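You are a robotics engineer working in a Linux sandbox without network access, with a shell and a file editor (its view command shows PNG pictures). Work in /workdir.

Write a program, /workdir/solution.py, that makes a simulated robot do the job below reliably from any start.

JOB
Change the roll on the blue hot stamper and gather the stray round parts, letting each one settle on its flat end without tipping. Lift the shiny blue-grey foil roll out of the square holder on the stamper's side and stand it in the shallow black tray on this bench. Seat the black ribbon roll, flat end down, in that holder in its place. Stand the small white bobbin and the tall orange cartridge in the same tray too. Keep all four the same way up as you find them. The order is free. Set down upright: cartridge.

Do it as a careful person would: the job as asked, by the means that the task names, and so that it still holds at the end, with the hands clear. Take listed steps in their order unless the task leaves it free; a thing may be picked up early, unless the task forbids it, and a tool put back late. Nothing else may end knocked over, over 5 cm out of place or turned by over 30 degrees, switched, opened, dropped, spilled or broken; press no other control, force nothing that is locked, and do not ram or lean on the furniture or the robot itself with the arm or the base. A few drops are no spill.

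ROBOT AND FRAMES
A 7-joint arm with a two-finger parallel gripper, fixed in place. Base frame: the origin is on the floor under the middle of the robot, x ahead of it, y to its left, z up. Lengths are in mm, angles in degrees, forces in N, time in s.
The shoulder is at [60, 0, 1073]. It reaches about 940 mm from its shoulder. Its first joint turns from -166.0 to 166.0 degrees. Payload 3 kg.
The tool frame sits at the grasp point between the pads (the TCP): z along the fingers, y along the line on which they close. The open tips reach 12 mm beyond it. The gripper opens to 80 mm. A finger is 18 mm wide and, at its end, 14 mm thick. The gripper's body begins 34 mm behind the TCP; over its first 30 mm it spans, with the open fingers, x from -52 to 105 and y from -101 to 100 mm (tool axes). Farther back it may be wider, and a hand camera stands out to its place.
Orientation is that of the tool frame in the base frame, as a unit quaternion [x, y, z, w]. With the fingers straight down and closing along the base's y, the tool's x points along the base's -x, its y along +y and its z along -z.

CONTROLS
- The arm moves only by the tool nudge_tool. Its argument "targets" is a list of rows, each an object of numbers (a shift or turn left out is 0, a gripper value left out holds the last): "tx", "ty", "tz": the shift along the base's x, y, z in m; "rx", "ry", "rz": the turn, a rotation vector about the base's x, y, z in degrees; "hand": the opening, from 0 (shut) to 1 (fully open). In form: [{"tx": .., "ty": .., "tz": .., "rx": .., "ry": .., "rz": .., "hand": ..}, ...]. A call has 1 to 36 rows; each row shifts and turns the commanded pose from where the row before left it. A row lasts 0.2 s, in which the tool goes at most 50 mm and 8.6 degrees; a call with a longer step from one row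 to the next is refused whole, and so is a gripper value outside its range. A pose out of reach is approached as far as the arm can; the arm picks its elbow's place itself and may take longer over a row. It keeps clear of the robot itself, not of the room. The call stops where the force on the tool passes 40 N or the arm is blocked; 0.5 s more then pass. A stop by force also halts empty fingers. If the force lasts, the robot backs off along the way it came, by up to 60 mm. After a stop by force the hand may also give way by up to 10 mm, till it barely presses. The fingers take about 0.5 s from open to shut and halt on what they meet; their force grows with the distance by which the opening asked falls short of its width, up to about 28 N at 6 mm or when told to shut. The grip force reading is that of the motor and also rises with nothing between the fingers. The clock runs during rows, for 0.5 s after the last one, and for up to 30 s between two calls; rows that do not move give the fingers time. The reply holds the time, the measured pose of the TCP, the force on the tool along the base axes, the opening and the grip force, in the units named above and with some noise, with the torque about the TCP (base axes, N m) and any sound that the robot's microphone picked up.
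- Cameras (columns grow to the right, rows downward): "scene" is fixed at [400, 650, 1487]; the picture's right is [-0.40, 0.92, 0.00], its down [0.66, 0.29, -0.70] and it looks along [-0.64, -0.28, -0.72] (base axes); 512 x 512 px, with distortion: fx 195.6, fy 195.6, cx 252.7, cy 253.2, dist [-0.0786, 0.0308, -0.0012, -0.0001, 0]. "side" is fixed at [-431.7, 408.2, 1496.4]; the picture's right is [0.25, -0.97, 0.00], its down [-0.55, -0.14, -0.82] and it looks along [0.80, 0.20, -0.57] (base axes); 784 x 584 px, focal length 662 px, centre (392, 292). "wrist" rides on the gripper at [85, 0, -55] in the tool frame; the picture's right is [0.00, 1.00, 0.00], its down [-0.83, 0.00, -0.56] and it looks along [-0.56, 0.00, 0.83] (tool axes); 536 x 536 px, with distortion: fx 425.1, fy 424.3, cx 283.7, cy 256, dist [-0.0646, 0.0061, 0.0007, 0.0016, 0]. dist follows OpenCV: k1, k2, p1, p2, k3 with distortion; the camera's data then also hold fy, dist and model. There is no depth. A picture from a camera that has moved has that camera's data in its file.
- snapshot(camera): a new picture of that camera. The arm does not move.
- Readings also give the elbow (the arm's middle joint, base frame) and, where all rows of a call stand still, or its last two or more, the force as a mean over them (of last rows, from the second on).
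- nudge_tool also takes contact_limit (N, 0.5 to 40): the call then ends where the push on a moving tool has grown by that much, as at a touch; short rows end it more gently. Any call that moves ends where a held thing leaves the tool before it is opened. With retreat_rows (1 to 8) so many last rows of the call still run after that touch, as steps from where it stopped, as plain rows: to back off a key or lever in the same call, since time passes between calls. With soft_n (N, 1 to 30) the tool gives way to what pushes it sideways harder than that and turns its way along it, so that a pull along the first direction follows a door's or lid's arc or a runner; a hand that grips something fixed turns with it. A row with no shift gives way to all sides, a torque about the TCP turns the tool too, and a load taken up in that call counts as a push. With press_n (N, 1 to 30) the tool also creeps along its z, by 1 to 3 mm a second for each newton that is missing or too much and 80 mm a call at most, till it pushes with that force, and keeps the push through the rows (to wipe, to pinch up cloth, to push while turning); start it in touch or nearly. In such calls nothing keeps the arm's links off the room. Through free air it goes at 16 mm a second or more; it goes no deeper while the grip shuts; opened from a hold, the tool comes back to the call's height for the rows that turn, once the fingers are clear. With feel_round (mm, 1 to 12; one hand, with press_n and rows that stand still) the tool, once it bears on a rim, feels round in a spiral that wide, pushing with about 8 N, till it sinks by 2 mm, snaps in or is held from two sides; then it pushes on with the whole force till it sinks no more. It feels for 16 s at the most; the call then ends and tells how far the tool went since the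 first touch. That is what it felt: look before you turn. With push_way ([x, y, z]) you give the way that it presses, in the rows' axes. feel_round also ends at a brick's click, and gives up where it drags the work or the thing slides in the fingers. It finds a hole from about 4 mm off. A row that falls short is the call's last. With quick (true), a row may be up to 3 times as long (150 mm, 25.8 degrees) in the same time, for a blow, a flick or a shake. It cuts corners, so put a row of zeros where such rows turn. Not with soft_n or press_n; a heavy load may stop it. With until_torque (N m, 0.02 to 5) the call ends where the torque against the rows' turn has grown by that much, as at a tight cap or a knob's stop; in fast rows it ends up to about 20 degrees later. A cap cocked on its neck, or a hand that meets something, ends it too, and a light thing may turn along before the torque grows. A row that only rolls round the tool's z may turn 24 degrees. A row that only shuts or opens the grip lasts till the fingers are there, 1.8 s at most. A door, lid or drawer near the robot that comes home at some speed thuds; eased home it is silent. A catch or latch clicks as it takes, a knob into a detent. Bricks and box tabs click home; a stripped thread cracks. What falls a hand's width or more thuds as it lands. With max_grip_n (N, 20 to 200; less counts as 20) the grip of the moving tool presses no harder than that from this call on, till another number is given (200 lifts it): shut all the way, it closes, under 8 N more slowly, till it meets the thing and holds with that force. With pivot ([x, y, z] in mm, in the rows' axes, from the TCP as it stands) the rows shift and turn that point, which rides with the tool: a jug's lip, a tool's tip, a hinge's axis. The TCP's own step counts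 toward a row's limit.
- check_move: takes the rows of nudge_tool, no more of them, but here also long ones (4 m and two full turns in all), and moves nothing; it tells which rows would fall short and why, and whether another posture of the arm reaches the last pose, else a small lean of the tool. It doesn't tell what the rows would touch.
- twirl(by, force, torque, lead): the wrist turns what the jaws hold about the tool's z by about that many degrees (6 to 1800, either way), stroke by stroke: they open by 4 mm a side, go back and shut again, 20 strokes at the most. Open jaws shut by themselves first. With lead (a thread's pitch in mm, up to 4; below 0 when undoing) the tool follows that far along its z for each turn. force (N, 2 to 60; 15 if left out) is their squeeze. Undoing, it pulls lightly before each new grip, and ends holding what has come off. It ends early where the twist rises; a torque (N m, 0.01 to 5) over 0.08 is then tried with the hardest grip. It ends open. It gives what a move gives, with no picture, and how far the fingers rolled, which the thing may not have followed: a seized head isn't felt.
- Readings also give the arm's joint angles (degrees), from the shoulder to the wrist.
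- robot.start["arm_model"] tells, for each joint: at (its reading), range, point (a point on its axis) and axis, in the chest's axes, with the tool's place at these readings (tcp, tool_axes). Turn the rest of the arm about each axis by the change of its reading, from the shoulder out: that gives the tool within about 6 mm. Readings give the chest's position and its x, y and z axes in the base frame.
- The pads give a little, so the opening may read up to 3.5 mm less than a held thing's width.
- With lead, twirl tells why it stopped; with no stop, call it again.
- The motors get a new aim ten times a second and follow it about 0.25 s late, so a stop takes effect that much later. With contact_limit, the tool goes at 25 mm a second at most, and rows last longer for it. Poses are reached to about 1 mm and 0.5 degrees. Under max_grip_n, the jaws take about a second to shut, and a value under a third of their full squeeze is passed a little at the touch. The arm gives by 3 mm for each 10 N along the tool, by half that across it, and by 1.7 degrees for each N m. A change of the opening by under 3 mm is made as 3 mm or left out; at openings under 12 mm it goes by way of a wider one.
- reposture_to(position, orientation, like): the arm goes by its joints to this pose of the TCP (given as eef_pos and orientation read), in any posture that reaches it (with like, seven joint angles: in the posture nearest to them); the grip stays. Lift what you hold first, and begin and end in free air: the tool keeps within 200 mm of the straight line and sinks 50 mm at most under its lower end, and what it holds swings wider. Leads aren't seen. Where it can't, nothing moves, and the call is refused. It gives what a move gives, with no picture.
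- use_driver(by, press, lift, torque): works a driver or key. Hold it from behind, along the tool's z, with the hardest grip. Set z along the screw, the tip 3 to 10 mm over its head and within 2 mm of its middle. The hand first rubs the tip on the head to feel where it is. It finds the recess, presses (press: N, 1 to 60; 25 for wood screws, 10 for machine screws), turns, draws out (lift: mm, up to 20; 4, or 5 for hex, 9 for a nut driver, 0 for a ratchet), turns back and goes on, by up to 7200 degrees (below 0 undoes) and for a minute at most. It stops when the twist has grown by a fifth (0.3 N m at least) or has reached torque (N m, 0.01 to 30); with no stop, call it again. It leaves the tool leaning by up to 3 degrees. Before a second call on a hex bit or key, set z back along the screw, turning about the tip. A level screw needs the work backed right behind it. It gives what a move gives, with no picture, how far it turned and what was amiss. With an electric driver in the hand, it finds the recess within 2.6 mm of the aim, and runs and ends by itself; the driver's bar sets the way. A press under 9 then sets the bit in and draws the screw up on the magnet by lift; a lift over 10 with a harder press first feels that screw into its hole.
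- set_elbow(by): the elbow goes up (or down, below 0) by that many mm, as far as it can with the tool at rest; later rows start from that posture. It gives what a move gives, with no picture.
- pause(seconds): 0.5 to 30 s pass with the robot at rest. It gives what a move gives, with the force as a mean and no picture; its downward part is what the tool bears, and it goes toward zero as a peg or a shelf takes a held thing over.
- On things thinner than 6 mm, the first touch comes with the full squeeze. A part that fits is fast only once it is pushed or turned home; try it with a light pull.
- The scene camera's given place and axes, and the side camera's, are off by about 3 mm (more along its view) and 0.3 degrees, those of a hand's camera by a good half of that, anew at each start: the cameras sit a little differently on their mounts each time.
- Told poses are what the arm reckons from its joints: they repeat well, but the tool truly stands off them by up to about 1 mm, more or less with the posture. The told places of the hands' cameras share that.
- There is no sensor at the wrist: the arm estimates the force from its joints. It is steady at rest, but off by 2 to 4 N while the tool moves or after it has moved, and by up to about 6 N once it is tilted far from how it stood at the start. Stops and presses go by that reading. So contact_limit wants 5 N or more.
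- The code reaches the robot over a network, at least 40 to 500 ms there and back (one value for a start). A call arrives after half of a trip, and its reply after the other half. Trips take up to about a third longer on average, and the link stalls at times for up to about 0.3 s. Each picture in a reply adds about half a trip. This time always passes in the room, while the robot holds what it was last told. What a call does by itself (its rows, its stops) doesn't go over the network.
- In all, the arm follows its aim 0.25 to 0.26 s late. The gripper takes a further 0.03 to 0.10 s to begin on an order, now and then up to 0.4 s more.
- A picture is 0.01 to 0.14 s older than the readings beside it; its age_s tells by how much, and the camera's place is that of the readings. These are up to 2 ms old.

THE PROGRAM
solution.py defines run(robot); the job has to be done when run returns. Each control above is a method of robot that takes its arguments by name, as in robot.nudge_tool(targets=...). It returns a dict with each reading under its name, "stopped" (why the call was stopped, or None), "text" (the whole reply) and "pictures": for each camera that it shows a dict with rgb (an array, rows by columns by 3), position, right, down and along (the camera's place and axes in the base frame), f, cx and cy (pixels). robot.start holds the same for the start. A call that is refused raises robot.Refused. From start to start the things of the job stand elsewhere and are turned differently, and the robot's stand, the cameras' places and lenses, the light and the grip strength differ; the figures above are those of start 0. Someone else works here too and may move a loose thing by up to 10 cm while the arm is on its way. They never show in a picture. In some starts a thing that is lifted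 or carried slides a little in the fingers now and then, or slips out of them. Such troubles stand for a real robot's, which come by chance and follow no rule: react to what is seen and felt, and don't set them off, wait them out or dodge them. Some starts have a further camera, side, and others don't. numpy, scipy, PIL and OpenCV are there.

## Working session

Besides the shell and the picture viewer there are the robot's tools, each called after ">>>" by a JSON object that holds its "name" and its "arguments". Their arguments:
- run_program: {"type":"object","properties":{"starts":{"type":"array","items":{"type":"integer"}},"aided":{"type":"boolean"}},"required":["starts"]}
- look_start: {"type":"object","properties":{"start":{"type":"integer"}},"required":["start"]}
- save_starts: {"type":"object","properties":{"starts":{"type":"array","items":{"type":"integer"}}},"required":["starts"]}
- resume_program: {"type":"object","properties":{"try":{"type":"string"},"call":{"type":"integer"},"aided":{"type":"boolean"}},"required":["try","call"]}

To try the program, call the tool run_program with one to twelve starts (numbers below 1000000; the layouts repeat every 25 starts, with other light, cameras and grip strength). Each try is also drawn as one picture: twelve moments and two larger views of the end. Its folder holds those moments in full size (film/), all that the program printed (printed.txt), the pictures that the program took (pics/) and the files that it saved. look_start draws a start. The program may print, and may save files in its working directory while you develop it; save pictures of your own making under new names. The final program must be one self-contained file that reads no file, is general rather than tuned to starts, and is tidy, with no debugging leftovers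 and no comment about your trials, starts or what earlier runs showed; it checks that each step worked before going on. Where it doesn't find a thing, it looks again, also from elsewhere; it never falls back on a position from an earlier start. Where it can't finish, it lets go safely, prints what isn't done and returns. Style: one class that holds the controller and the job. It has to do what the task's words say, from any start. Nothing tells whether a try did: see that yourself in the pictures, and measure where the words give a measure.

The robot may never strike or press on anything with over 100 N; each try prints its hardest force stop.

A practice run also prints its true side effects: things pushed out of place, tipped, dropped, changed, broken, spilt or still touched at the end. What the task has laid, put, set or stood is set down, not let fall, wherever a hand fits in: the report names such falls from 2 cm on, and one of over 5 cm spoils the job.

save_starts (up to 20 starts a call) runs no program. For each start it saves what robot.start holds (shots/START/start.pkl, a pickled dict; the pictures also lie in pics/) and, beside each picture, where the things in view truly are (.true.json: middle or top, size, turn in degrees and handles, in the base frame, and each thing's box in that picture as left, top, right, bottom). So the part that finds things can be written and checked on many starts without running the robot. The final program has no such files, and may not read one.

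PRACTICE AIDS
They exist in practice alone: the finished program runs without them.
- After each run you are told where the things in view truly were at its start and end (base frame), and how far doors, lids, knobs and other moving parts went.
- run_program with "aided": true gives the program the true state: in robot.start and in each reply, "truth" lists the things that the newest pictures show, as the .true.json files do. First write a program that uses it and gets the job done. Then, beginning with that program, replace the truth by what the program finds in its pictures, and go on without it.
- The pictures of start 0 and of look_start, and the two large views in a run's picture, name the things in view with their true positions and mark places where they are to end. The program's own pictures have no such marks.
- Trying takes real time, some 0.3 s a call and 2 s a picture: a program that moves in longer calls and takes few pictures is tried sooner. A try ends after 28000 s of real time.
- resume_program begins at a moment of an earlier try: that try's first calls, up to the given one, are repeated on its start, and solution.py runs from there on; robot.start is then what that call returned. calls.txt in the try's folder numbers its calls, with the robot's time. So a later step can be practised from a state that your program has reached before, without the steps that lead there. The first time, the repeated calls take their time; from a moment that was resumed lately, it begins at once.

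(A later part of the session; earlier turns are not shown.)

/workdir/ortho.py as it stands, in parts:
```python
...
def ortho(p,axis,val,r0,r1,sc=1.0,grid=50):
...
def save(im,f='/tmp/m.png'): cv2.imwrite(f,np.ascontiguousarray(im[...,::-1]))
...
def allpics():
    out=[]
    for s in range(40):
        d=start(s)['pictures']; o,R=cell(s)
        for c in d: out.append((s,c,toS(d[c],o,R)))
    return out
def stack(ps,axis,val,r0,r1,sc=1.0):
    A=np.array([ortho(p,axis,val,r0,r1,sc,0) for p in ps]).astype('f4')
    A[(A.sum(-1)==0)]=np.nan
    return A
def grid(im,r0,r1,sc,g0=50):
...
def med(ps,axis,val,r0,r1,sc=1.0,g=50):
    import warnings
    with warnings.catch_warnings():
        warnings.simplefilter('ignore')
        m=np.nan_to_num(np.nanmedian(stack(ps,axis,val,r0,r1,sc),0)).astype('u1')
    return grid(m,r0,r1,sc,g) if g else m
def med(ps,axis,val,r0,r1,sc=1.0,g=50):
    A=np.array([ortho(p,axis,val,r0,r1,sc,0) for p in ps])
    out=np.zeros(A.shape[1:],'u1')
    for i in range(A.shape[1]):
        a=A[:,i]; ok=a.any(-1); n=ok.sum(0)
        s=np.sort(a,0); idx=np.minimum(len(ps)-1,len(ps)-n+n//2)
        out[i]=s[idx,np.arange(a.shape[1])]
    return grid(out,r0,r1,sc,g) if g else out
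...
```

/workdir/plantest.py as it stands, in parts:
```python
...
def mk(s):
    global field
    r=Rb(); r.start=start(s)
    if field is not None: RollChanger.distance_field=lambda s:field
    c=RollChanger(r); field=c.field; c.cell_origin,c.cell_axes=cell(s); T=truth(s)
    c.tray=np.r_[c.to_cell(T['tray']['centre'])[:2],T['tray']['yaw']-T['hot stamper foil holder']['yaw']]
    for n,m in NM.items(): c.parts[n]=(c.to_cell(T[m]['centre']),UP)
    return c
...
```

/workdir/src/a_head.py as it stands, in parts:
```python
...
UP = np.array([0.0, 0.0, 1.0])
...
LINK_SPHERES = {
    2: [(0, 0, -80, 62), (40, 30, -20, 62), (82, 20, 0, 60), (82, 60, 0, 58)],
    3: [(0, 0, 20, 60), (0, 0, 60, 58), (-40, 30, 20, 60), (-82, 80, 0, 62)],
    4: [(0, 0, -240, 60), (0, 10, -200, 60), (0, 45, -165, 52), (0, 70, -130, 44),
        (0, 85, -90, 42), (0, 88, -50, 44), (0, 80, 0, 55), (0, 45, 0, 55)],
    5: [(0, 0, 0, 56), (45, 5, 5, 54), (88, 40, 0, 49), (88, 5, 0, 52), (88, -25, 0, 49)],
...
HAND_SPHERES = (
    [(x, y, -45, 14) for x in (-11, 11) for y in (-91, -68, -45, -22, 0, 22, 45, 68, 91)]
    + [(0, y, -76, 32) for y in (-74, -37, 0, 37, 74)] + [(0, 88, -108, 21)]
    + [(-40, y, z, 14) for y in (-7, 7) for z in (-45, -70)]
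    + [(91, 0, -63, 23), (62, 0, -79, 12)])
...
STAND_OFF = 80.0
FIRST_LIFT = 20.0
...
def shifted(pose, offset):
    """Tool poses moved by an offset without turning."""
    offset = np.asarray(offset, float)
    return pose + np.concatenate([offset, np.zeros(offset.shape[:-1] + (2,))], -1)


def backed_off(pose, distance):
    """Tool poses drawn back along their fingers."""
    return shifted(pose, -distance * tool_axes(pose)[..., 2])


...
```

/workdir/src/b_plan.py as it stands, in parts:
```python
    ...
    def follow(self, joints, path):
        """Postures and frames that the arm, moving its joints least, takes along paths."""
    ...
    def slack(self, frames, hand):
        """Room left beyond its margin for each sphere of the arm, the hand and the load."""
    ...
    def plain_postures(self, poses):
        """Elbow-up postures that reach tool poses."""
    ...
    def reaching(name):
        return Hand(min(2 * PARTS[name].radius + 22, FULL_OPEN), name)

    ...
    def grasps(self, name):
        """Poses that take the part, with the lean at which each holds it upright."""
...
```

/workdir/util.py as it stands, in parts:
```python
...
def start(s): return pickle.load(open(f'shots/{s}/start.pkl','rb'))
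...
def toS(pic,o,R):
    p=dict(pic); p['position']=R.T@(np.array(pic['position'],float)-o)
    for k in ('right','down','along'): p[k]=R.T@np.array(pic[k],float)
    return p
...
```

```bash
cd /workdir; cat > why.py <<'E'
from plantest import *
def why(s,n,top=8):
    c=mk(s); g,le,dr=c.grasps(n); hand=c.reaching(n)
    ends=np.stack([backed_off(g,STAND_OFF),g,shifted(g,FIRST_LIFT*UP)],1)
    q=c.plain_postures(ends[:,0]); path=np.concatenate([np.linspace(ends[:,0],ends[:,1],6,axis=1),ends[:,2:]],1)
    Q,F=c.follow(q,path); sl=c.slack(F,hand).min(1)
    names=[f'L{k}.{i}' for k,v in LINK_SPHERES.items() for i in range(len(v))]+[f'H{x[:3]}' for x in HAND_SPHERES]+['F']*10
    play=(np.minimum(Q-c.limits[0],c.limits[1]-Q)-3).min(1)
    m=np.minimum(sl.min(1),play.min(1)); print(s,n,c.parts[n][0])
    for i in np.argsort(-m)[:top]: print('  ',g[i,3:],'%.1f'%sl[i].min(),names[sl[i].argmin()],'play %.1f'%play[i].min(),play[i].argmin()+1,Q[i,5])
if __name__=='__main__':
    why(20,'bobbin');why(23,'ribbon roll');why(24,'ribbon roll')
E
python3 why.py
```

```text
20 bobbin [339. -63. 759.]
   [  0. -38.] -2.0 H(-40, 7, -45) play 46.1 2 [ 10.  50.  -9.  93. -42.  49. -55.]
   [350. -38.] -2.2 F play 43.6 2 [  9.  52.  -8.  87. -37.  57. -52.]
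   [ 10. -38.] -2.2 F play 48.1 2 [ 10.  48. -10.  97. -48.  41. -58.]
   [350. -30.] -4.9 H(91, 0, -63) play 45.8 2 [  7.  50.  -7.  90. -31.  51. -56.]
   [  0. -30.] -5.0 H(91, 0, -63) play 47.7 2 [  7.  48.  -8.  94. -35.  44. -61.]
   [ 10. -30.] -5.0 H(91, 0, -63) play 49.2 2 [  7.  47.  -9.  98. -40.  37. -66.]
   [190.  38.] -8.5 H(91, 0, -63) play -6.0 7 [ 10.  48. -10.  97. -48.  41. 122.]
   [340. -45.] -8.5 F play 37.1 2 [ 11.  59.  -8.  76. -35.  72. -46.]
23 ribbon roll [ 471. -244.  763.]
   [ 50. -60.] -5.2 H(-11, -91, -45) play 8.1 4 [ 48.  21.  -1. 160. -93.  60.   1.]
   [ 50. -52.] -6.7 H(-11, -91, -45) play 4.8 4 [ 40.  17.   2. 161. -97.  53.  -2.]
   [270.   0.] -6.8 H(-40, -7, -45) play -2.0 4 [ 21.  11.   0. 170.   0.  -1.  21.]
   [260.   0.] -7.4 H(-40, 7, -45) play -2.0 4 [ 21.  11.   0. 170.   0.  -1.  31.]
   [280.   0.] -7.4 H(-40, -7, -45) play -2.0 4 [ 21.  11.   0. 170.   0.  -1.  11.]
   [90. -8.] 1.6 L4.6 play -7.6 4 [ -59.   -2.   79.  177.  -12.   -3. -148.]
   [270.   8.] 1.6 L4.6 play -7.6 4 [-59.  -2.  79. 177. -12.  -3.  32.]
   [320.   8.] -7.7 F play -7.1 4 [  74.    7.  -35.  166.   90.    5. -100.]
24 ribbon roll [ 561. -246.  763.]
   [290.   0.] -4.8 H(-40, -7, -45) play -5.8 4 [  4.  10.   0. 173.   0.  -4. -16.]
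   [270.   0.] -4.8 H(-40, -7, -45) play -5.8 4 [  4.  10.   0. 173.   0.  -4.   4.]
   [260.   0.] -5.4 H(-40, 7, -45) play -5.8 4 [  4.  10.   0. 173.   0.  -4.  14.]
   [280.   0.] -5.4 H(-40, -7, -45) play -5.8 4 [  4.  10.   0. 173.   0.  -4.  -6.]
   [250.   0.] -6.2 H(-11, 91, -45) play -5.8 4 [  4.  10.   0. 173.   0.  -4.  24.]
   [130. -38.] -3.9 L6.2 play -6.5 4 [ 44.  13. -43. 169. 133.  42.  12.]
   [310.  38.] -3.0 H(91, 0, -63) play -6.5 4 [  44.   13.  -43.  169.  133.   42. -168.]
   [140. -38.] -6.9 F play -6.8 4 [ 21.  11. -24. 167. 122.  39.   8.]
```

```bash
cd /workdir; python3 - <<'E'
from ortho import *
from kin import *
P=[p for s,c,p in allpics() if c=='side' and p['position'][0]>600]
r0,r1=(-300,-160),(730,860)
a=[med(P,0,x,r0,r1,3.5,10) for x in (0,-30)]
P=[p for s,c,p in allpics() if c=='side' and p['position'][1]<-500]
a.append(med(P,1,-205,(340,480),r1,3.5,10))
b=[]
for s,ax,v,r in ((26,0,-52,(-70,70)),(27,0,-52,(-70,70)),(26,1,15,(-100,40))):
    d=start(s); R=Rot.from_quat(d['orientation']).as_matrix()@np.diag([1,-1,-1]); p=toS(d['pictures']['side'],np.array(d['eef_pos']),R)
    print(p['position'].round())
    b.append(grid(ortho(p,ax,v,r,(0,130),3.5,0),r,(0,130),3.5,10))
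save(np.vstack([np.hstack(a),np.hstack(b)]))
E
```

```text
[-193.  424.  204.]
[-241.  465.  420.]
[-193.  424.  204.]
```

View /tmp/m.png

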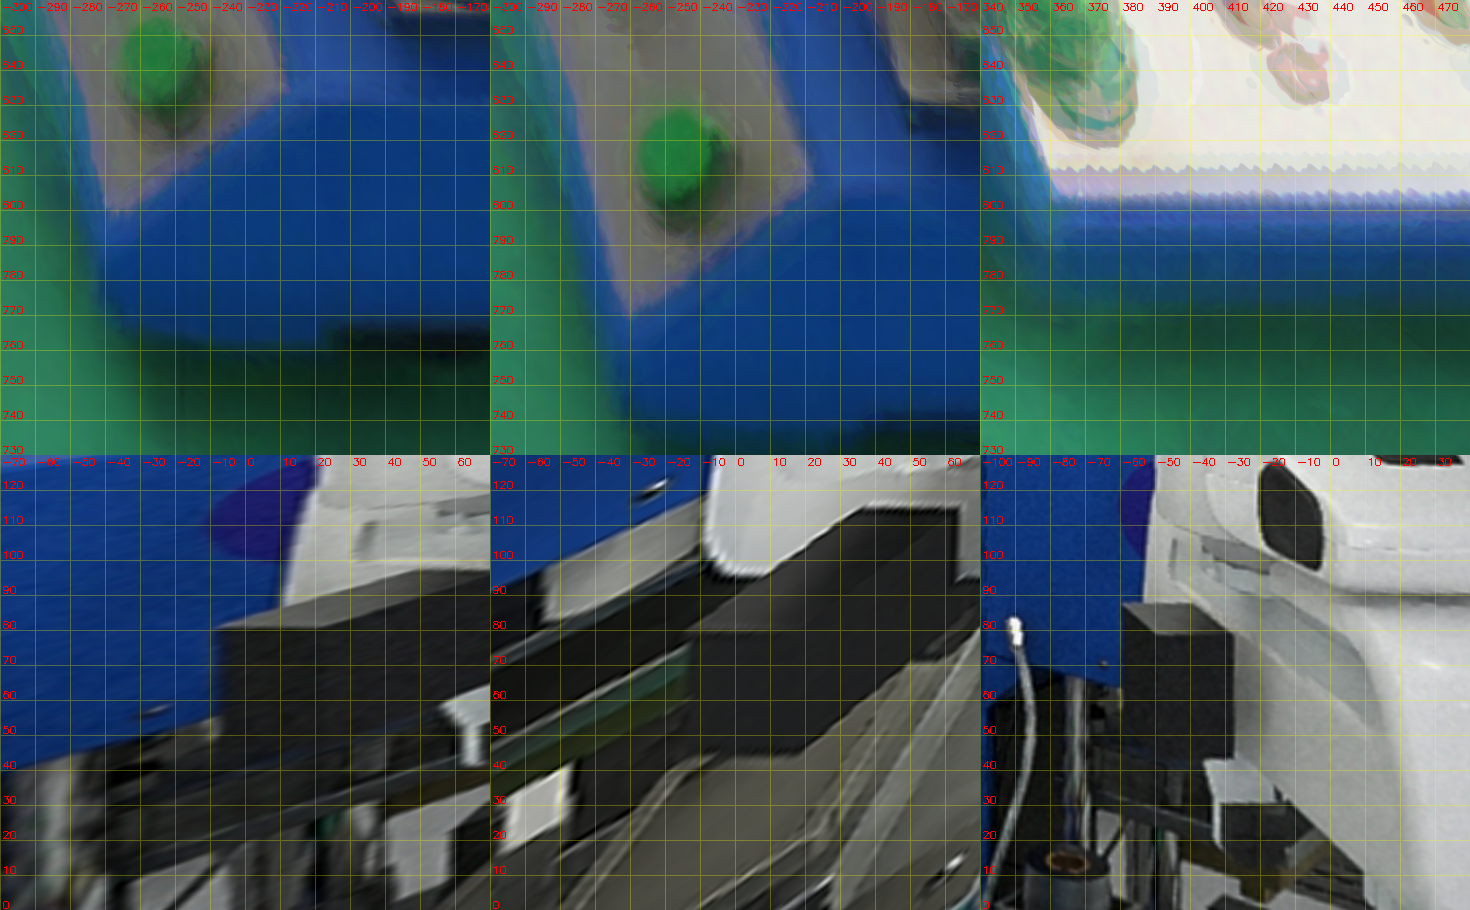

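```bash
cd /workdir; ls; cat src/a_head.py; cat src/b_plan.py
```

```text
explore_base.py
kin.py
model.py
mont.py
ortho.py
pics
plantest.py
runs
shots
solution.py
src
start0
summ.py
summ2.py
util.py
why.py
"""Change the hot stamper's roll and stand the stray round parts in the tray.

Lengths are in mm and angles in degrees. The work is done in the cell frame: its origin is on
the floor under the middle of the roll holder, x runs along the bench toward the second
machine, y toward the back of the bench, z up. Where the cell stands is found in the pictures.

A tool pose is (x, y, z, azimuth, lean). The fingers always close along a level line; azimuth
is the direction of the hand's camera side, and lean tips the hand's back toward that side.
"""
from collections import namedtuple

import cv2
import numpy as np
from scipy import ndimage, optimize
from scipy.spatial.transform import Rotation

UP = np.array([0.0, 0.0, 1.0])

# The furniture. Boxes are (x0, x1, y0, y1, z0, z1).
BENCH_Z = 743.0
BENCH = (-265, 935, -325, 275, 660, BENCH_Z)
HOLDER = (-35, 35, -35, 35, 945, 975.5)
HOLDER_FLOOR = 963.0
MACHINE_PLACES = ((0, 0), (610, 70))
MACHINE = (
    (-251, 1, -275, 205, 743, 792),      # base, up to the foot of the button panel
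    (-251, 1, -262, 205, 743, 816),
    (-251, 1, -245, 205, 743, 826),
    (-235, -15, -175, 95, 824, 845),     # table and guides
    (-190, -60, -115, 15, 824, 885),     # nest
    (-242, -8, -60, 35, 824, 905),        # clamps
    (-204, -46, 10, 34, 824, 1115),      # guide rods
    (-201, -49, 55, 190, 824, 1115),     # column
    (-184, -66, -115, 52, 995, 1115),    # hot head
    (-202, -48, -154, 190, 1115, 1294),  # housing
    (-185, -68, -177, -154, 1160, 1205),  # dials
    (-147, -103, -87, -43, 1292, 1435),  # stroke screw
)
MACHINE_MIDDLE = -125
HOSE = ((-48, -15, 35, 65, 1090, 1142), (-21, -7, 33, 44, 1040, 1095), (-12, -5, 36, 52, 1010, 1046),
        (-14, -5, 45, 64, 975, 1018), (-25, -7, 56, 84, 925, 980), (-48, -18, 76, 112, 865, 932))
SURROUNDINGS = (
    (-450, 1050, 255, 400, 743, 1600),   # notices behind the bench
    (-450, -255, -250, 400, 743, 1600),  # post and notice on its left
    (900, 1050, -340, 400, 743, 1600),   # posts on its right
    (-450, 1050, -330, 400, 1540, 1600),  # lamp
)
TRAY_HALF = np.array([75.0, 85.0])
TRAY_TOP, TRAY_FLOOR, TRAY_WALL = 765.0, 747.0, 4.0

# grip: the width at which the pads meet it; depth: how far under its top they take it.
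Part = namedtuple("Part", "radius height grip depth")
PARTS = {
    "foil roll": Part(28.0, 40.0, 56.0, 8.5),
    "ribbon roll": Part(27.0, 40.0, 54.0, 8.5),
    "bobbin": Part(19.5, 32.0, 39.0, 6.0),
    "cartridge": Part(18.5, 106.0, 31.0, 19.0),
}

# The arm: modified Denavit-Hartenberg rows (a, d, alpha, sign, offset), and spheres
# (x, y, z, radius) that wrap each link. Link 7 is the tool.
JOINTS = ((0, 0, 0, 1, 0), (0, 0, -90, 1, 0), (0, 316, 90, 1, 0), (82.5, 0, 90, -1, 0),
          (-82.5, 384, -90, 1, 0), (0, 0, 90, -1, 180), (88, 0, 90, 1, 45))
FLANGE_TO_TOOL = (135.0, 207.0)
LEAST_ELBOW_BEND = 36.0
LINK_SPHERES = {
    2: [(0, 0, -80, 62), (40, 30, -20, 62), (82, 20, 0, 60), (82, 60, 0, 58)],
    3: [(0, 0, 20, 60), (0, 0, 60, 58), (-40, 30, 20, 60), (-82, 80, 0, 62)],
    4: [(0, 0, -240, 60), (0, 10, -200, 60), (0, 45, -165, 52), (0, 70, -130, 44),
        (0, 85, -90, 42), (0, 88, -50, 44), (0, 80, 0, 55), (0, 45, 0, 55)],
    5: [(0, 0, 0, 56), (45, 5, 5, 54), (88, 40, 0, 49), (88, 5, 0, 52), (88, -25, 0, 49)],
    6: [(0, 0, 78, 48), (30, 30, 82, 35), (48, 48, 82, 35)],
}
HAND_SPHERES = (
    [(x, y, -45, 14) for x in (-11, 11) for y in (-91, -68, -45, -22, 0, 22, 45, 68, 91)]
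    + [(0, y, -76, 32) for y in (-74, -37, 0, 37, 74)] + [(0, 88, -108, 21)]
    + [(-40, y, z, 14) for y in (-7, 7) for z in (-45, -70)]
    + [(91, 0, -63, 23), (62, 0, -79, 12)])
FINGER_SPHERES = [(x, 7, z, 7.5) for x in (-3, 3) for z in (5.5, -4)] + [(0, 14, -21, 13)]
LINK_MARGIN, HAND_MARGIN, FINGER_MARGIN, LOAD_MARGIN = 14.0, 6.0, 2.5, 7.0
# The robot's own body in the base frame: upright capsules (x, y, z0, z1, radius) and its plate.
BODY_CAPSULES = ((60, 0, 740, 1073, 100), (-160, 165, 740, 1600, 45))
BODY_PLATE = (-200, 170, -135, 235, 600, 745)

# What the hand is like on a stretch: its opening, a part that is no obstacle to it, and the
# spheres that wrap what it carries.
Hand = namedtuple("Hand", "opening ignore load", defaults=(None, None))
# A way through tool poses, the posture in which it ends, and which start and end it joins.
Way = namedtuple("Way", "cost poses joints start end")

FULL_OPEN = 80.0
STAND_OFF = 80.0
FIRST_LIFT = 20.0
HOVER = 30.0
FIELD_ORIGIN, FIELD_END, FIELD_STEP = np.array([-450, -560, 620]), (1050, 330, 1580), 6.0


class Setback(Exception):
    """A step did not work out."""


def turn_z(angle):
    """Rotation matrix about the upright axis."""
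    return Rotation.from_euler("z", angle, degrees=True).as_matrix()


def wrap(angle, period=360.0):
    """The equivalent angle nearest to zero."""
    return (angle + period / 2) % period - period / 2


def tool_axes(pose):
    """Rotation matrices of tool poses."""
    azimuth, lean = np.radians(pose[..., 3]), np.radians(pose[..., 4])
    ca, sa, cl, sl = np.cos(azimuth), np.sin(azimuth), np.cos(lean), np.sin(lean)
    rows = [[ca * cl, sa, -ca * sl], [sa * cl, -ca, -sa * sl], [-sl, 0 * sl, -cl]]
    return np.stack([np.stack(row, -1) for row in rows], -2)


def shifted(pose, offset):
    """Tool poses moved by an offset without turning."""
    offset = np.asarray(offset, float)
    return pose + np.concatenate([offset, np.zeros(offset.shape[:-1] + (2,))], -1)


def backed_off(pose, distance):
    """Tool poses drawn back along their fingers."""
    return shifted(pose, -distance * tool_axes(pose)[..., 2])


def box_distance(points, box):
    """Signed distance of points from a box."""
    box = np.asarray(box, np.float32)
    gap = np.maximum(box[::2] - points, points - box[1::2])
    return np.sqrt((np.maximum(gap, 0) ** 2).sum(-1)) + np.minimum(gap.max(-1), 0)


class RollChanger:
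    """The controller and the job."""

    def __init__(self, robot):
        self.robot = robot
        self.reading = robot.start
        model = robot.start["arm_model"]
        self.limits = np.array(model["range"], float).T
        self.shoulder = np.add(robot.start["chest position"], model["point"][0])
        self.random = np.random.default_rng(0)
        self.field = self.distance_field()
        self.cell_origin, self.cell_axes = np.zeros(3), np.eye(3)
        self.camera_shift, self.camera_turn = np.zeros(3), np.eye(3)
        self.holder = np.zeros(2)
        self.tray = None     # x, y, heading
        self.parts = {}      # name: (middle, axis)
        self.held = None

    # ------------------------------------------------------------------ arm model

    def to_cell(self, points):
        return (np.asarray(points, float) - self.cell_origin) @ self.cell_axes

    def to_tray(self, points):
        return (points[..., :2] - self.tray[:2]) @ turn_z(self.tray[2])[:2, :2]

    def joints(self):
        return np.array(self.reading["joint angles"], float)

    def tool_rotation(self):
        return self.cell_axes.T @ Rotation.from_quat(self.reading["orientation"]).as_matrix()

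    def pose(self):
        """The measured tool pose."""
        axes = self.tool_rotation()
        azimuth = np.arctan2(axes[0, 1], -axes[1, 1])
        lean = np.arctan2(-axes[2, 0], -axes[2, 2])
        return np.r_[self.to_cell(self.reading["eef_pos"]), np.degrees([azimuth, lean])]

    def link_frames(self, joints):
        """Frames of the seven links and the tool, for a batch of postures."""
        frame = np.eye(4)
        frame[:3, :3], frame[:3, 3] = self.cell_axes.T, self.to_cell(self.shoulder)
        frames = np.empty((len(joints), 8, 4, 4))
        for i, (a, d, alpha, sign, offset) in enumerate(JOINTS):
            angle = np.radians(sign * joints[:, i] + offset)
            c, s = np.cos(angle), np.sin(angle)
            ca, sa = np.cos(np.radians(alpha)), np.sin(np.radians(alpha))
            step = np.zeros((len(joints), 4, 4))
            step[:, 0, 0], step[:, 1, 0], step[:, 2, 0] = c, s * ca, s * sa
            step[:, 0, 1], step[:, 1, 1], step[:, 2, 1] = -s, c * ca, c * sa
            step[:, :, 2], step[:, :, 3] = (0, -sa, ca, 0), (a, -sa * d, ca * d, 1)
            frames[:, i] = frame = frame @ step
        tool = np.eye(4)
        tool[:3, :3], tool[2, 3] = turn_z(FLANGE_TO_TOOL[0]), FLANGE_TO_TOOL[1]
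        frames[:, 7] = frame @ tool
        return frames

    @staticmethod
    def jacobian(frames):
        axes = frames[:, :7, :3, 2] * np.array([row[3] for row in JOINTS])[:, None]
        arms = (frames[:, 7:, :3, 3] - frames[:, :7, :3, 3]) / 1000
        return np.concatenate([np.cross(axes, arms), axes], -1).swapaxes(1, 2)

    def follow(self, joints, path):
        """Postures and frames that the arm, moving its joints least, takes along paths."""
        frames = self.link_frames(joints)
        goals = tool_axes(path)
        all_joints, all_frames = [], []
        for t in range(path.shape[1]):
            turn = np.cross(frames[:, 7, :3, :3], goals[:, t], axis=1).sum(-1) / 2
            error = np.concatenate([(path[:, t, :3] - frames[:, 7, :3, 3]) / 1000, turn], -1)
            jac = self.jacobian(frames)
            gram = jac @ jac.swapaxes(1, 2) + 2e-5 * np.eye(6)
            step = np.degrees(jac.swapaxes(1, 2) @ np.linalg.solve(gram, error[..., None]))[..., 0]
            joints = joints + step / np.maximum(1, np.abs(step).max(1, keepdims=True) / 20)
            frames = self.link_frames(joints)
            all_joints.append(joints)
            all_frames.append(frames)
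        return np.stack(all_joints, 1), np.stack(all_frames, 1)

    # ------------------------------------------------------------------ clearance

    @staticmethod
    def furniture():
        left_hose = [(2 * MACHINE_MIDDLE - x1, 2 * MACHINE_MIDDLE - x0, *rest)
                     for x0, x1, *rest in HOSE]
        machines = [np.add(box, (x, x, y, y, 0, 0))
                    for x, y in MACHINE_PLACES for box in (*MACHINE, *HOSE, *left_hose)]
        return [BENCH, HOLDER, *machines]

    def distance_field(self):
        """Signed distance from the furniture on a grid."""
        grid = np.ix_(*[np.arange(a, b, FIELD_STEP, dtype=np.float32)
                        for a, b in zip(FIELD_ORIGIN, FIELD_END)])
        field = np.float32(np.inf)
        for box in np.array([*self.furniture(), *SURROUNDINGS], np.float32):
            gaps = [np.maximum(box[2 * i] - g, g - box[2 * i + 1]) for i, g in enumerate(grid)]
            outside = np.sqrt(sum(np.maximum(gap, 0) ** 2 for gap in gaps))
            inside = np.minimum(np.maximum(np.maximum(gaps[0], gaps[1]), gaps[2]), 0)
            field = np.minimum(field, outside + inside)
        return field

    def room_distance(self, points, ignore):
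        """Distance of points from the furniture, the tray's walls and the other parts."""
        shape, points = points.shape[:-1], points.reshape(-1, 3)
        cells = ((points - FIELD_ORIGIN) / FIELD_STEP).T
        distance = ndimage.map_coordinates(self.field, cells, order=1, mode="nearest")
        near = np.flatnonzero(points[:, 2] < TRAY_TOP + 120)
        if self.tray is not None:
            gap = np.abs(self.to_tray(points[near])) - (TRAY_HALF - TRAY_WALL / 2)
            rim = np.hypot(*np.maximum(gap, 0).T) - np.minimum(gap.max(-1), 0) - TRAY_WALL / 2
            wall = np.hypot(np.maximum(rim, 0), np.maximum(points[near, 2] - TRAY_TOP, 0))
            distance[near] = np.minimum(distance[near], wall)
        for name, (middle, _) in self.parts.items():
            if name != ignore:
                near = np.flatnonzero(points[:, 2] < middle[2] + 170)
                distance[near] = np.minimum(distance[near], self.part_distance(name, points[near]))
        return distance.reshape(shape)

    def part_distance(self, name, points):
        middle, axis = self.parts[name]
        offset = points - middle
        along = offset @ axis
        across = np.sqrt(np.maximum((offset ** 2).sum(-1) - along ** 2, 0))
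        gap = np.stack([across - PARTS[name].radius, abs(along) - PARTS[name].height / 2])
        return np.hypot(*np.maximum(gap, 0)) + np.minimum(gap.max(0), 0)

    def body_distance(self, points):
        """Distance of points from the robot's own column, mast and plate."""
        points = points @ self.cell_axes.T.astype(np.float32) + self.cell_origin.astype(np.float32)
        distance = box_distance(points, BODY_PLATE)
        for x, y, low, high, radius in BODY_CAPSULES:
            rise = points[..., 2] - np.clip(points[..., 2], low, high)
            gap = np.sqrt((points[..., 0] - x) ** 2 + (points[..., 1] - y) ** 2 + rise ** 2)
            distance = np.minimum(distance, gap - radius)
        return distance

    @staticmethod
    def load_spheres(name, middle, axis, grasps):
        """Spheres in the tool frame that wrap a part taken at these grasps."""
        part = PARTS[name]
        side = np.cross(axis, (1, 0, 0) if abs(axis[0]) < 0.7 else (0, 1, 0))
        side /= np.linalg.norm(side)
        angles = np.arange(8)[:, None] * np.pi / 4
        ring = (np.cos(angles) * side + np.sin(angles) * np.cross(axis, side)) * (part.radius - 7)
        levels = np.linspace(-1, 1, 2 + int(part.height // 50)) * (part.height / 2 - 7)
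        points = np.concatenate([middle + ring + level * axis for level in levels])
        local = (points - grasps[:, None, :3]) @ tool_axes(grasps)
        return np.concatenate([local, np.full(local.shape[:2] + (1,), 9.0)], -1)

    def slack(self, frames, hand):
        """Room left beyond its margin for each sphere of the arm, the hand and the load."""
        fingers = [(x, side * (y + hand.opening / 2), z, radius)
                   for x, y, z, radius in FINGER_SPHERES for side in (1, -1)]
        groups = [(link, spheres, LINK_MARGIN) for link, spheres in LINK_SPHERES.items()]
        groups += [(7, HAND_SPHERES, HAND_MARGIN), (7, fingers, FINGER_MARGIN)]
        if hand.load is not None:
            groups.append((7, hand.load[:, None], LOAD_MARGIN))
        points, reach = [], []
        for link, spheres, margin in groups:
            frame, spheres = frames[:, :, link].astype(np.float32), np.array(spheres, np.float32)
            points.append(spheres[..., :3] @ frame[..., :3, :3].swapaxes(-1, -2)
                          + frame[..., None, :3, 3])
            reach.append(spheres[..., 3].reshape(-1, spheres.shape[-2])[0] + margin)
        points = np.concatenate(points, 2)
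        distance = self.room_distance(points, hand.ignore)
        wrist = sum(len(LINK_SPHERES[link]) for link in (2, 3, 4)) - 2
        distance[..., wrist:] = np.minimum(distance[..., wrist:],
                                           self.body_distance(points[:, :, wrist:]))
        return distance - np.concatenate(reach)

    # ------------------------------------------------------------------ planning

    def rate(self, joints, poses, steps, hand, leaving=False):
        """Costs and last postures of ways through tool poses; infinite where one is not safe.

        A way that is leaving a tight place may begin inside the margins if it gains room.
        """
        share = np.arange(1, steps + 1)[:, None] / steps
        path = poses[:, :-1, None] * (1 - share) + poses[:, 1:, None] * share
        path = np.concatenate([poses[:, :1], path.reshape(len(poses), -1, 5)], 1)
        postures, frames = self.follow(joints, path)
        moves = np.abs(np.diff(path, axis=1, prepend=path[:, :1]))
        moves = np.linalg.norm(moves[..., :3], axis=-1) + 2 * moves[..., 3:].sum(-1)
        travel = np.cumsum(moves, 1)[..., None]
        slack = self.slack(frames, hand)
        play = np.minimum(postures - self.limits[0], self.limits[1] - postures) - 3
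        play[..., 3] = np.minimum(play[..., 3], postures[..., 3] - LEAST_ELBOW_BEND)
        leaving = np.reshape(leaving, (-1, 1, 1))
        slack += leaving * np.maximum(0, 1 - slack[:, :1] - 0.1 * travel)
        play += leaving * np.maximum(0, 1 - play[:, :1] - 0.01 * travel)
        crowding = np.exp(-np.clip(slack, 0, 100) / 8).sum(-1)
        strain = np.exp(-np.clip(play, 0, 100) / 6).sum(-1)
        turns = np.abs(np.diff(postures, axis=1, prepend=postures[:, :1]))
        whip = (turns.max(-1) / (moves + 2)).max(1)
        cost = (((crowding + 2 * strain) * moves).sum(1) / 100 + travel[:, -1, 0] / 400
                + turns.sum((1, 2)) / 250 + 6 * np.maximum(whip - 0.7, 0))
        if hand.load is not None:
            cost += (np.maximum(path[..., 2] - BENCH_Z - 100, 0) * moves).sum(1) / 40000
        missed = np.linalg.norm(frames[:, :, 7, :3, 3] - path[..., :3], axis=-1) - 0.2 * moves
        safe = (slack.min((1, 2)) >= 0) & (play.min((1, 2)) >= 0) & (missed.max(1) < 2) & (whip < 2)
        return np.where(safe, cost, np.inf), postures[:, -1]

    def bearing(self, poses):
        """Direction from the shoulder to the wrist."""
        offset = backed_off(poses, FLANGE_TO_TOOL[1])[..., :2] - self.to_cell(self.shoulder)[:2]
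        return np.degrees(np.arctan2(offset[..., 1], offset[..., 0]))

    def plain_postures(self, poses):
        """Elbow-up postures that reach tool poses."""
        bearing = self.bearing(poses)
        joints = np.tile([0.0, -10, 0, 115, 0, 75, 0], (len(poses), 1))
        joints[:, 0] = wrap(bearing + np.degrees(np.arctan2(*self.cell_axes[1::-1, 0])))
        joints[:, 6] = bearing + 180 - poses[:, 3]
        home = np.c_[self.link_frames(joints)[:, 7, :3, 3], poses[:, 3], np.zeros(len(poses))]
        share = np.minimum(np.arange(1, 13) / 9, 1)[:, None]
        joints = self.follow(joints, home[:, None] * (1 - share) + poses[:, None] * share)[0][:, -1]
        roll_middle = self.limits[:, 6].mean()
        joints[:, 6] = roll_middle + wrap(joints[:, 6] - roll_middle)
        return joints

    def rate_ends(self, ends, hand):
        """Costs of the short ways with which a move may end, gone through in a plain posture."""
        return self.rate(self.plain_postures(ends[:, 0]), ends, 4, hand)[0]

    def favourites(self, costs, count):
        """Indices drawn at random with a liking for low costs."""
        spread = self.random.choice((0.7, 2.0, 6.0), (count, 1))
        return np.argmin(costs - spread * self.random.gumbel(size=(count, len(costs))), 1)

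    def unwound(self, ends, poses, joints):
        """The ends with azimuths to which the wrist can turn from these poses."""
        turn = wrap(ends[:, 0, 3] - poses[:, 3])
        roll = joints[:, 6] + wrap(self.bearing(ends[:, 0]) - self.bearing(poses)) - turn
        roll += self.random.normal(0, 25, len(roll)) - self.limits[:, 6].mean()
        ends = ends.copy()
        ends[..., 3] += (poses[:, 3] + turn + 360 * np.round(roll / 360) - ends[:, 0, 3])[:, None]
        return ends

    def detours(self, poses, goals, loaded):
        """Random poses between poses and goals, drawn toward the open space over the bench."""
        count = len(poses)
        share = np.clip(self.random.uniform(-0.3, 1.3, (count, 5)), 0, 1)
        share[:, 1] = share[:, 0]
        via = poses + (goals - poses) * share
        hub = self.random.normal((185, -200, 930), (70, 120, 100), (count, 3))
        boldness = self.random.random((count, 1))
        via[:, :3] += (hub - via[:, :3]) * boldness * self.random.random((count, 3))
        via[:, 2] += self.random.uniform(0, 50, count)
        if not loaded:
            via[:, 4] *= 1 - boldness[:, 0] * self.random.random(count)
        return via

    def search(self, starts, ends, end_costs, hand, last_hand, rounds=(3, 9), count=120):
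        """Safe ways from the starts through the ends, cheapest first, found by growing a tree.

        end_costs has one row a start, and hand.load one entry a start. last_hand is the hand
        on the stretches of an end.
        """
        if not np.isfinite(end_costs).any():
            return []
        tree = [Way(way.cost, way.poses[-1:], way.joints, i, None) for i, way in enumerate(starts)]
        least, found = end_costs.min(1), []
        for done in range(rounds[1]):
            if found and done >= rounds[0]:
                break
            depth = np.array([len(way.poses) for way in tree])
            rank = np.array([way.cost + least[way.start] for way in tree])
            branches = [tree[i] for i in self.favourites(rank - 1.5 * np.minimum(depth, done + 1),
                                                         2 * count)]
            roots = np.array([way.start for way in branches])
            picks = np.empty(2 * count, int)
            for root in np.unique(roots):
                picks[roots == root] = self.favourites(end_costs[root], (roots == root).sum())
            poses = np.array([way.poses[-1] for way in branches])
            joints = np.array([way.joints for way in branches])
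            goals = self.unwound(ends[picks], poses, joints)
            targets = goals[:, 0].copy()
            targets[count:] = self.detours(poses[count:], targets[count:], hand.load is not None)
            each = hand if hand.load is None else hand._replace(load=hand.load[roots])
            costs, joints = self.rate(joints, np.stack([poses, targets], 1), 16, each,
                                      [len(way.poses) == 1 for way in branches])
            costs += [way.cost + 0.3 for way in branches]
            arrived = np.flatnonzero(np.isfinite(costs[:count]))
            if len(arrived):
                last_costs, joints[arrived] = self.rate(joints[arrived], goals[arrived], 5, last_hand)
                costs[arrived] += last_costs + end_costs[roots[arrived], picks[arrived]]
            for i in np.flatnonzero(np.isfinite(costs)):
                onward = goals[i] if i < count else targets[i:i + 1]
                way = Way(costs[i], np.vstack([branches[i].poses, onward]), joints[i],
                          roots[i], picks[i])
                (found if i < count else tree).append(way)
        return sorted(found, key=lambda way: way.cost)

    def here(self):
        return Way(0.0, self.pose()[None], self.joints(), 0, None)

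    def is_clear(self, poses, hands):
        """Whether the way from here through the poses is safe, checked in fine steps."""
        joints, pose = self.joints()[None], self.pose()
        for i, (goal, hand) in enumerate(zip(poses, hands)):
            move = np.abs(goal - pose)
            steps = int(np.linalg.norm(move[:3]) / 5 + move[3:].sum() / 2) + 1
            cost, joints = self.rate(joints, np.array([[pose, goal]]), steps, hand, i == 0)
            if not np.isfinite(cost[0]):
                return False
            pose = goal
        return True

    def first_clear(self, ways, ends, hand, last_hand):
        """The first of the ways that stands a fine check."""
        last = ends.shape[1] - 1
        for way in ways[:12]:
            if self.is_clear(way.poses[1:], [hand] * (len(way.poses) - 1 - last) + [last_hand] * last):
                return way
        raise Setback("no clear way")

    def plan(self, ends, end_costs, hand, last_hand):
        """The best safe way from here through one of the ends."""
        ways = self.search([self.here()], ends, end_costs[None], hand, last_hand)
        return self.first_clear(ways, ends, hand, last_hand)

    # ------------------------------------------------------------------ grasps and places

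    def in_tray(self, name, margin=0.0):
        middle = self.parts[name][0]
        return bool((np.abs(self.to_tray(middle)) < TRAY_HALF - PARTS[name].radius - margin).all())

    def gaps(self, name, points):
        """Room between the part, if it stood at these points, and the other parts."""
        gaps = np.full(len(points), 200.0)
        for other, (middle, _) in self.parts.items():
            if other != name and middle[2] < HOLDER[4]:
                level = np.c_[points, np.full(len(points), middle[2])]
                gaps = np.minimum(gaps, self.part_distance(other, level) - PARTS[name].radius)
        return gaps

    def spots(self, name, place):
        """Points where the part's foot may be set down, and what each costs."""
        if place == "holder":
            return np.array([[*self.holder, HOLDER_FLOOR]]), np.zeros(1)
        if place == "bench":
            points = np.array([(x, y) for x in range(110, 290, 40) for y in range(-260, 120, 40)])
            tray_gap = (np.abs(self.to_tray(points)) - TRAY_HALF).max(1) - PARTS[name].radius
            gaps = np.minimum(self.gaps(name, points), tray_gap)
            costs = 6 * np.exp(-gaps / 40) + np.abs(points[:, 0] - 180) / 60
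            best = [i for i in np.argsort(costs)[:10] if gaps[i] > 20]
            return np.c_[points, np.full(len(points), BENCH_Z)][best], costs[best]
        grid = np.array([(x, y) for x in (-1, 0, 1) for y in (-1, -0.4, 0.4, 1)])
        local = grid * (TRAY_HALF - TRAY_WALL - PARTS[name].radius - 12)
        points = self.tray[:2] + local @ turn_z(self.tray[2])[:2, :2].T
        gaps = self.gaps(name, points)
        waiting = sum(other not in (name, "ribbon roll") and not self.in_tray(other)
                      for other in self.parts)
        costs = 6.0 * waiting * (1 - np.abs(grid)).sum(1) + 4 * np.exp(-gaps / 20)
        return np.c_[points, np.full(len(points), TRAY_FLOOR)][gaps > 10], costs[gaps > 10]

    def place_ends(self, name, place, lean, drop):
        """Ways down onto a place and back out, for a tool that is drop over the part's foot."""
        feet, spot_costs = self.spots(name, place)
        if not len(feet):
            raise Setback(f"no room for the {name}")
        azimuths = np.arange(0, 360, 5 if len(feet) == 1 else 20)
        poses = np.array([[*(foot + drop * UP), a, lean] for foot in feet for a in azimuths])
        away = shifted(backed_off(poses, 0.8 * STAND_OFF), 0.2 * STAND_OFF * UP)
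        ends = np.stack([shifted(poses, HOVER * UP), poses, away], 1)
        return ends, self.rate_ends(ends, self.releasing(name)) + np.repeat(spot_costs, len(azimuths))

    @staticmethod
    def releasing(name):
        return Hand(2 * PARTS[name].radius + 12, name)

    @staticmethod
    def reaching(name):
        return Hand(min(2 * PARTS[name].radius + 22, FULL_OPEN), name)

    def carrying(self, name, grasps):
        return Hand(PARTS[name].grip, name, self.load_spheres(name, *self.parts[name], grasps))

    def grasps(self, name):
        """Poses that take the part, with the lean at which each holds it upright."""
        part = PARTS[name]
        middle, axis = self.parts[name]
        point = middle + (part.height / 2 - part.depth) * axis
        poses = np.array([[*point, azimuth, lean] for lean in np.arange(-60, 46, 7.5)
                          for azimuth in np.arange(0, 360, 10)])
        return poses, poses[:, 4], np.full(len(poses), part.height - part.depth)

    def plan_fetch(self, name, place):
        """A way to a grasp of the part from which it can also be carried to the place."""
        grasps, leans, drops = self.grasps(name)
        ends = np.stack([backed_off(grasps, STAND_OFF), grasps, shifted(grasps, FIRST_LIFT * UP)], 1)
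        last_hand = self.reaching(name)
        hand = last_hand._replace(ignore=None)
        costs = self.rate_ends(ends, last_hand) + (leans / 30) ** 2
        onward, onward_costs, onward_leans = [], [], []
        for lean in np.unique(leans[np.isfinite(costs)]):
            place_ends, place_costs = self.place_ends(name, place, lean, drops[leans == lean][0])
            costs[leans == lean] += place_costs.min()
            onward.extend(place_ends)
            onward_costs.extend(place_costs)
            onward_leans.extend([lean] * len(place_costs))
        ways = self.search([self.here()], ends, costs[None], hand, last_hand)
        by_grasp = {way.end: way for way in reversed(ways)}
        ways = sorted(by_grasp.values(), key=lambda way: way.cost)[:40]
        if not ways:
            raise Setback(f"no way to the {name}")
        fitting = leans[[way.end for way in ways], None] == onward_leans
        carries = self.search(ways, np.array(onward), np.where(fitting, onward_costs, np.inf),
                              self.carrying(name, np.array([way.poses[-2] for way in ways])),
                              self.releasing(name))
        order = dict.fromkeys(carry.start for carry in carries)
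        return self.first_clear([ways[i] for i in order], ends, hand, last_hand)

    def plan_elbow(self):
        """By how much the elbow can safely rise with the tool at rest."""
        joints, pose = self.joints()[None], self.pose()[None, None]
        hand = Hand(self.reading["grip_width"])
        frames = self.link_frames(joints)
        first = top = frames[0, 3, 2, 3]
        least = min(self.slack(frames[None], hand).min(), 0) - 0.5
        for _ in range(120):
            idle = 2 * np.linalg.svd(self.jacobian(frames)[0])[2][-1]
            options, frames = self.follow(joints + [idle, -idle], np.repeat(pose, 2, 0))
            best = np.argmax(frames[:, 0, 3, 2, 3])
            joints, frames = options[best], frames[best]
            play = np.minimum(joints - self.limits[0], self.limits[1] - joints).min()
            if frames[0, 3, 2, 3] < top + 0.05 or play < 8 or self.slack(frames[None], hand).min() < least:
                break
            top = frames[0, 3, 2, 3]
            self.elbow_joints = joints[0]
        return top - first
```

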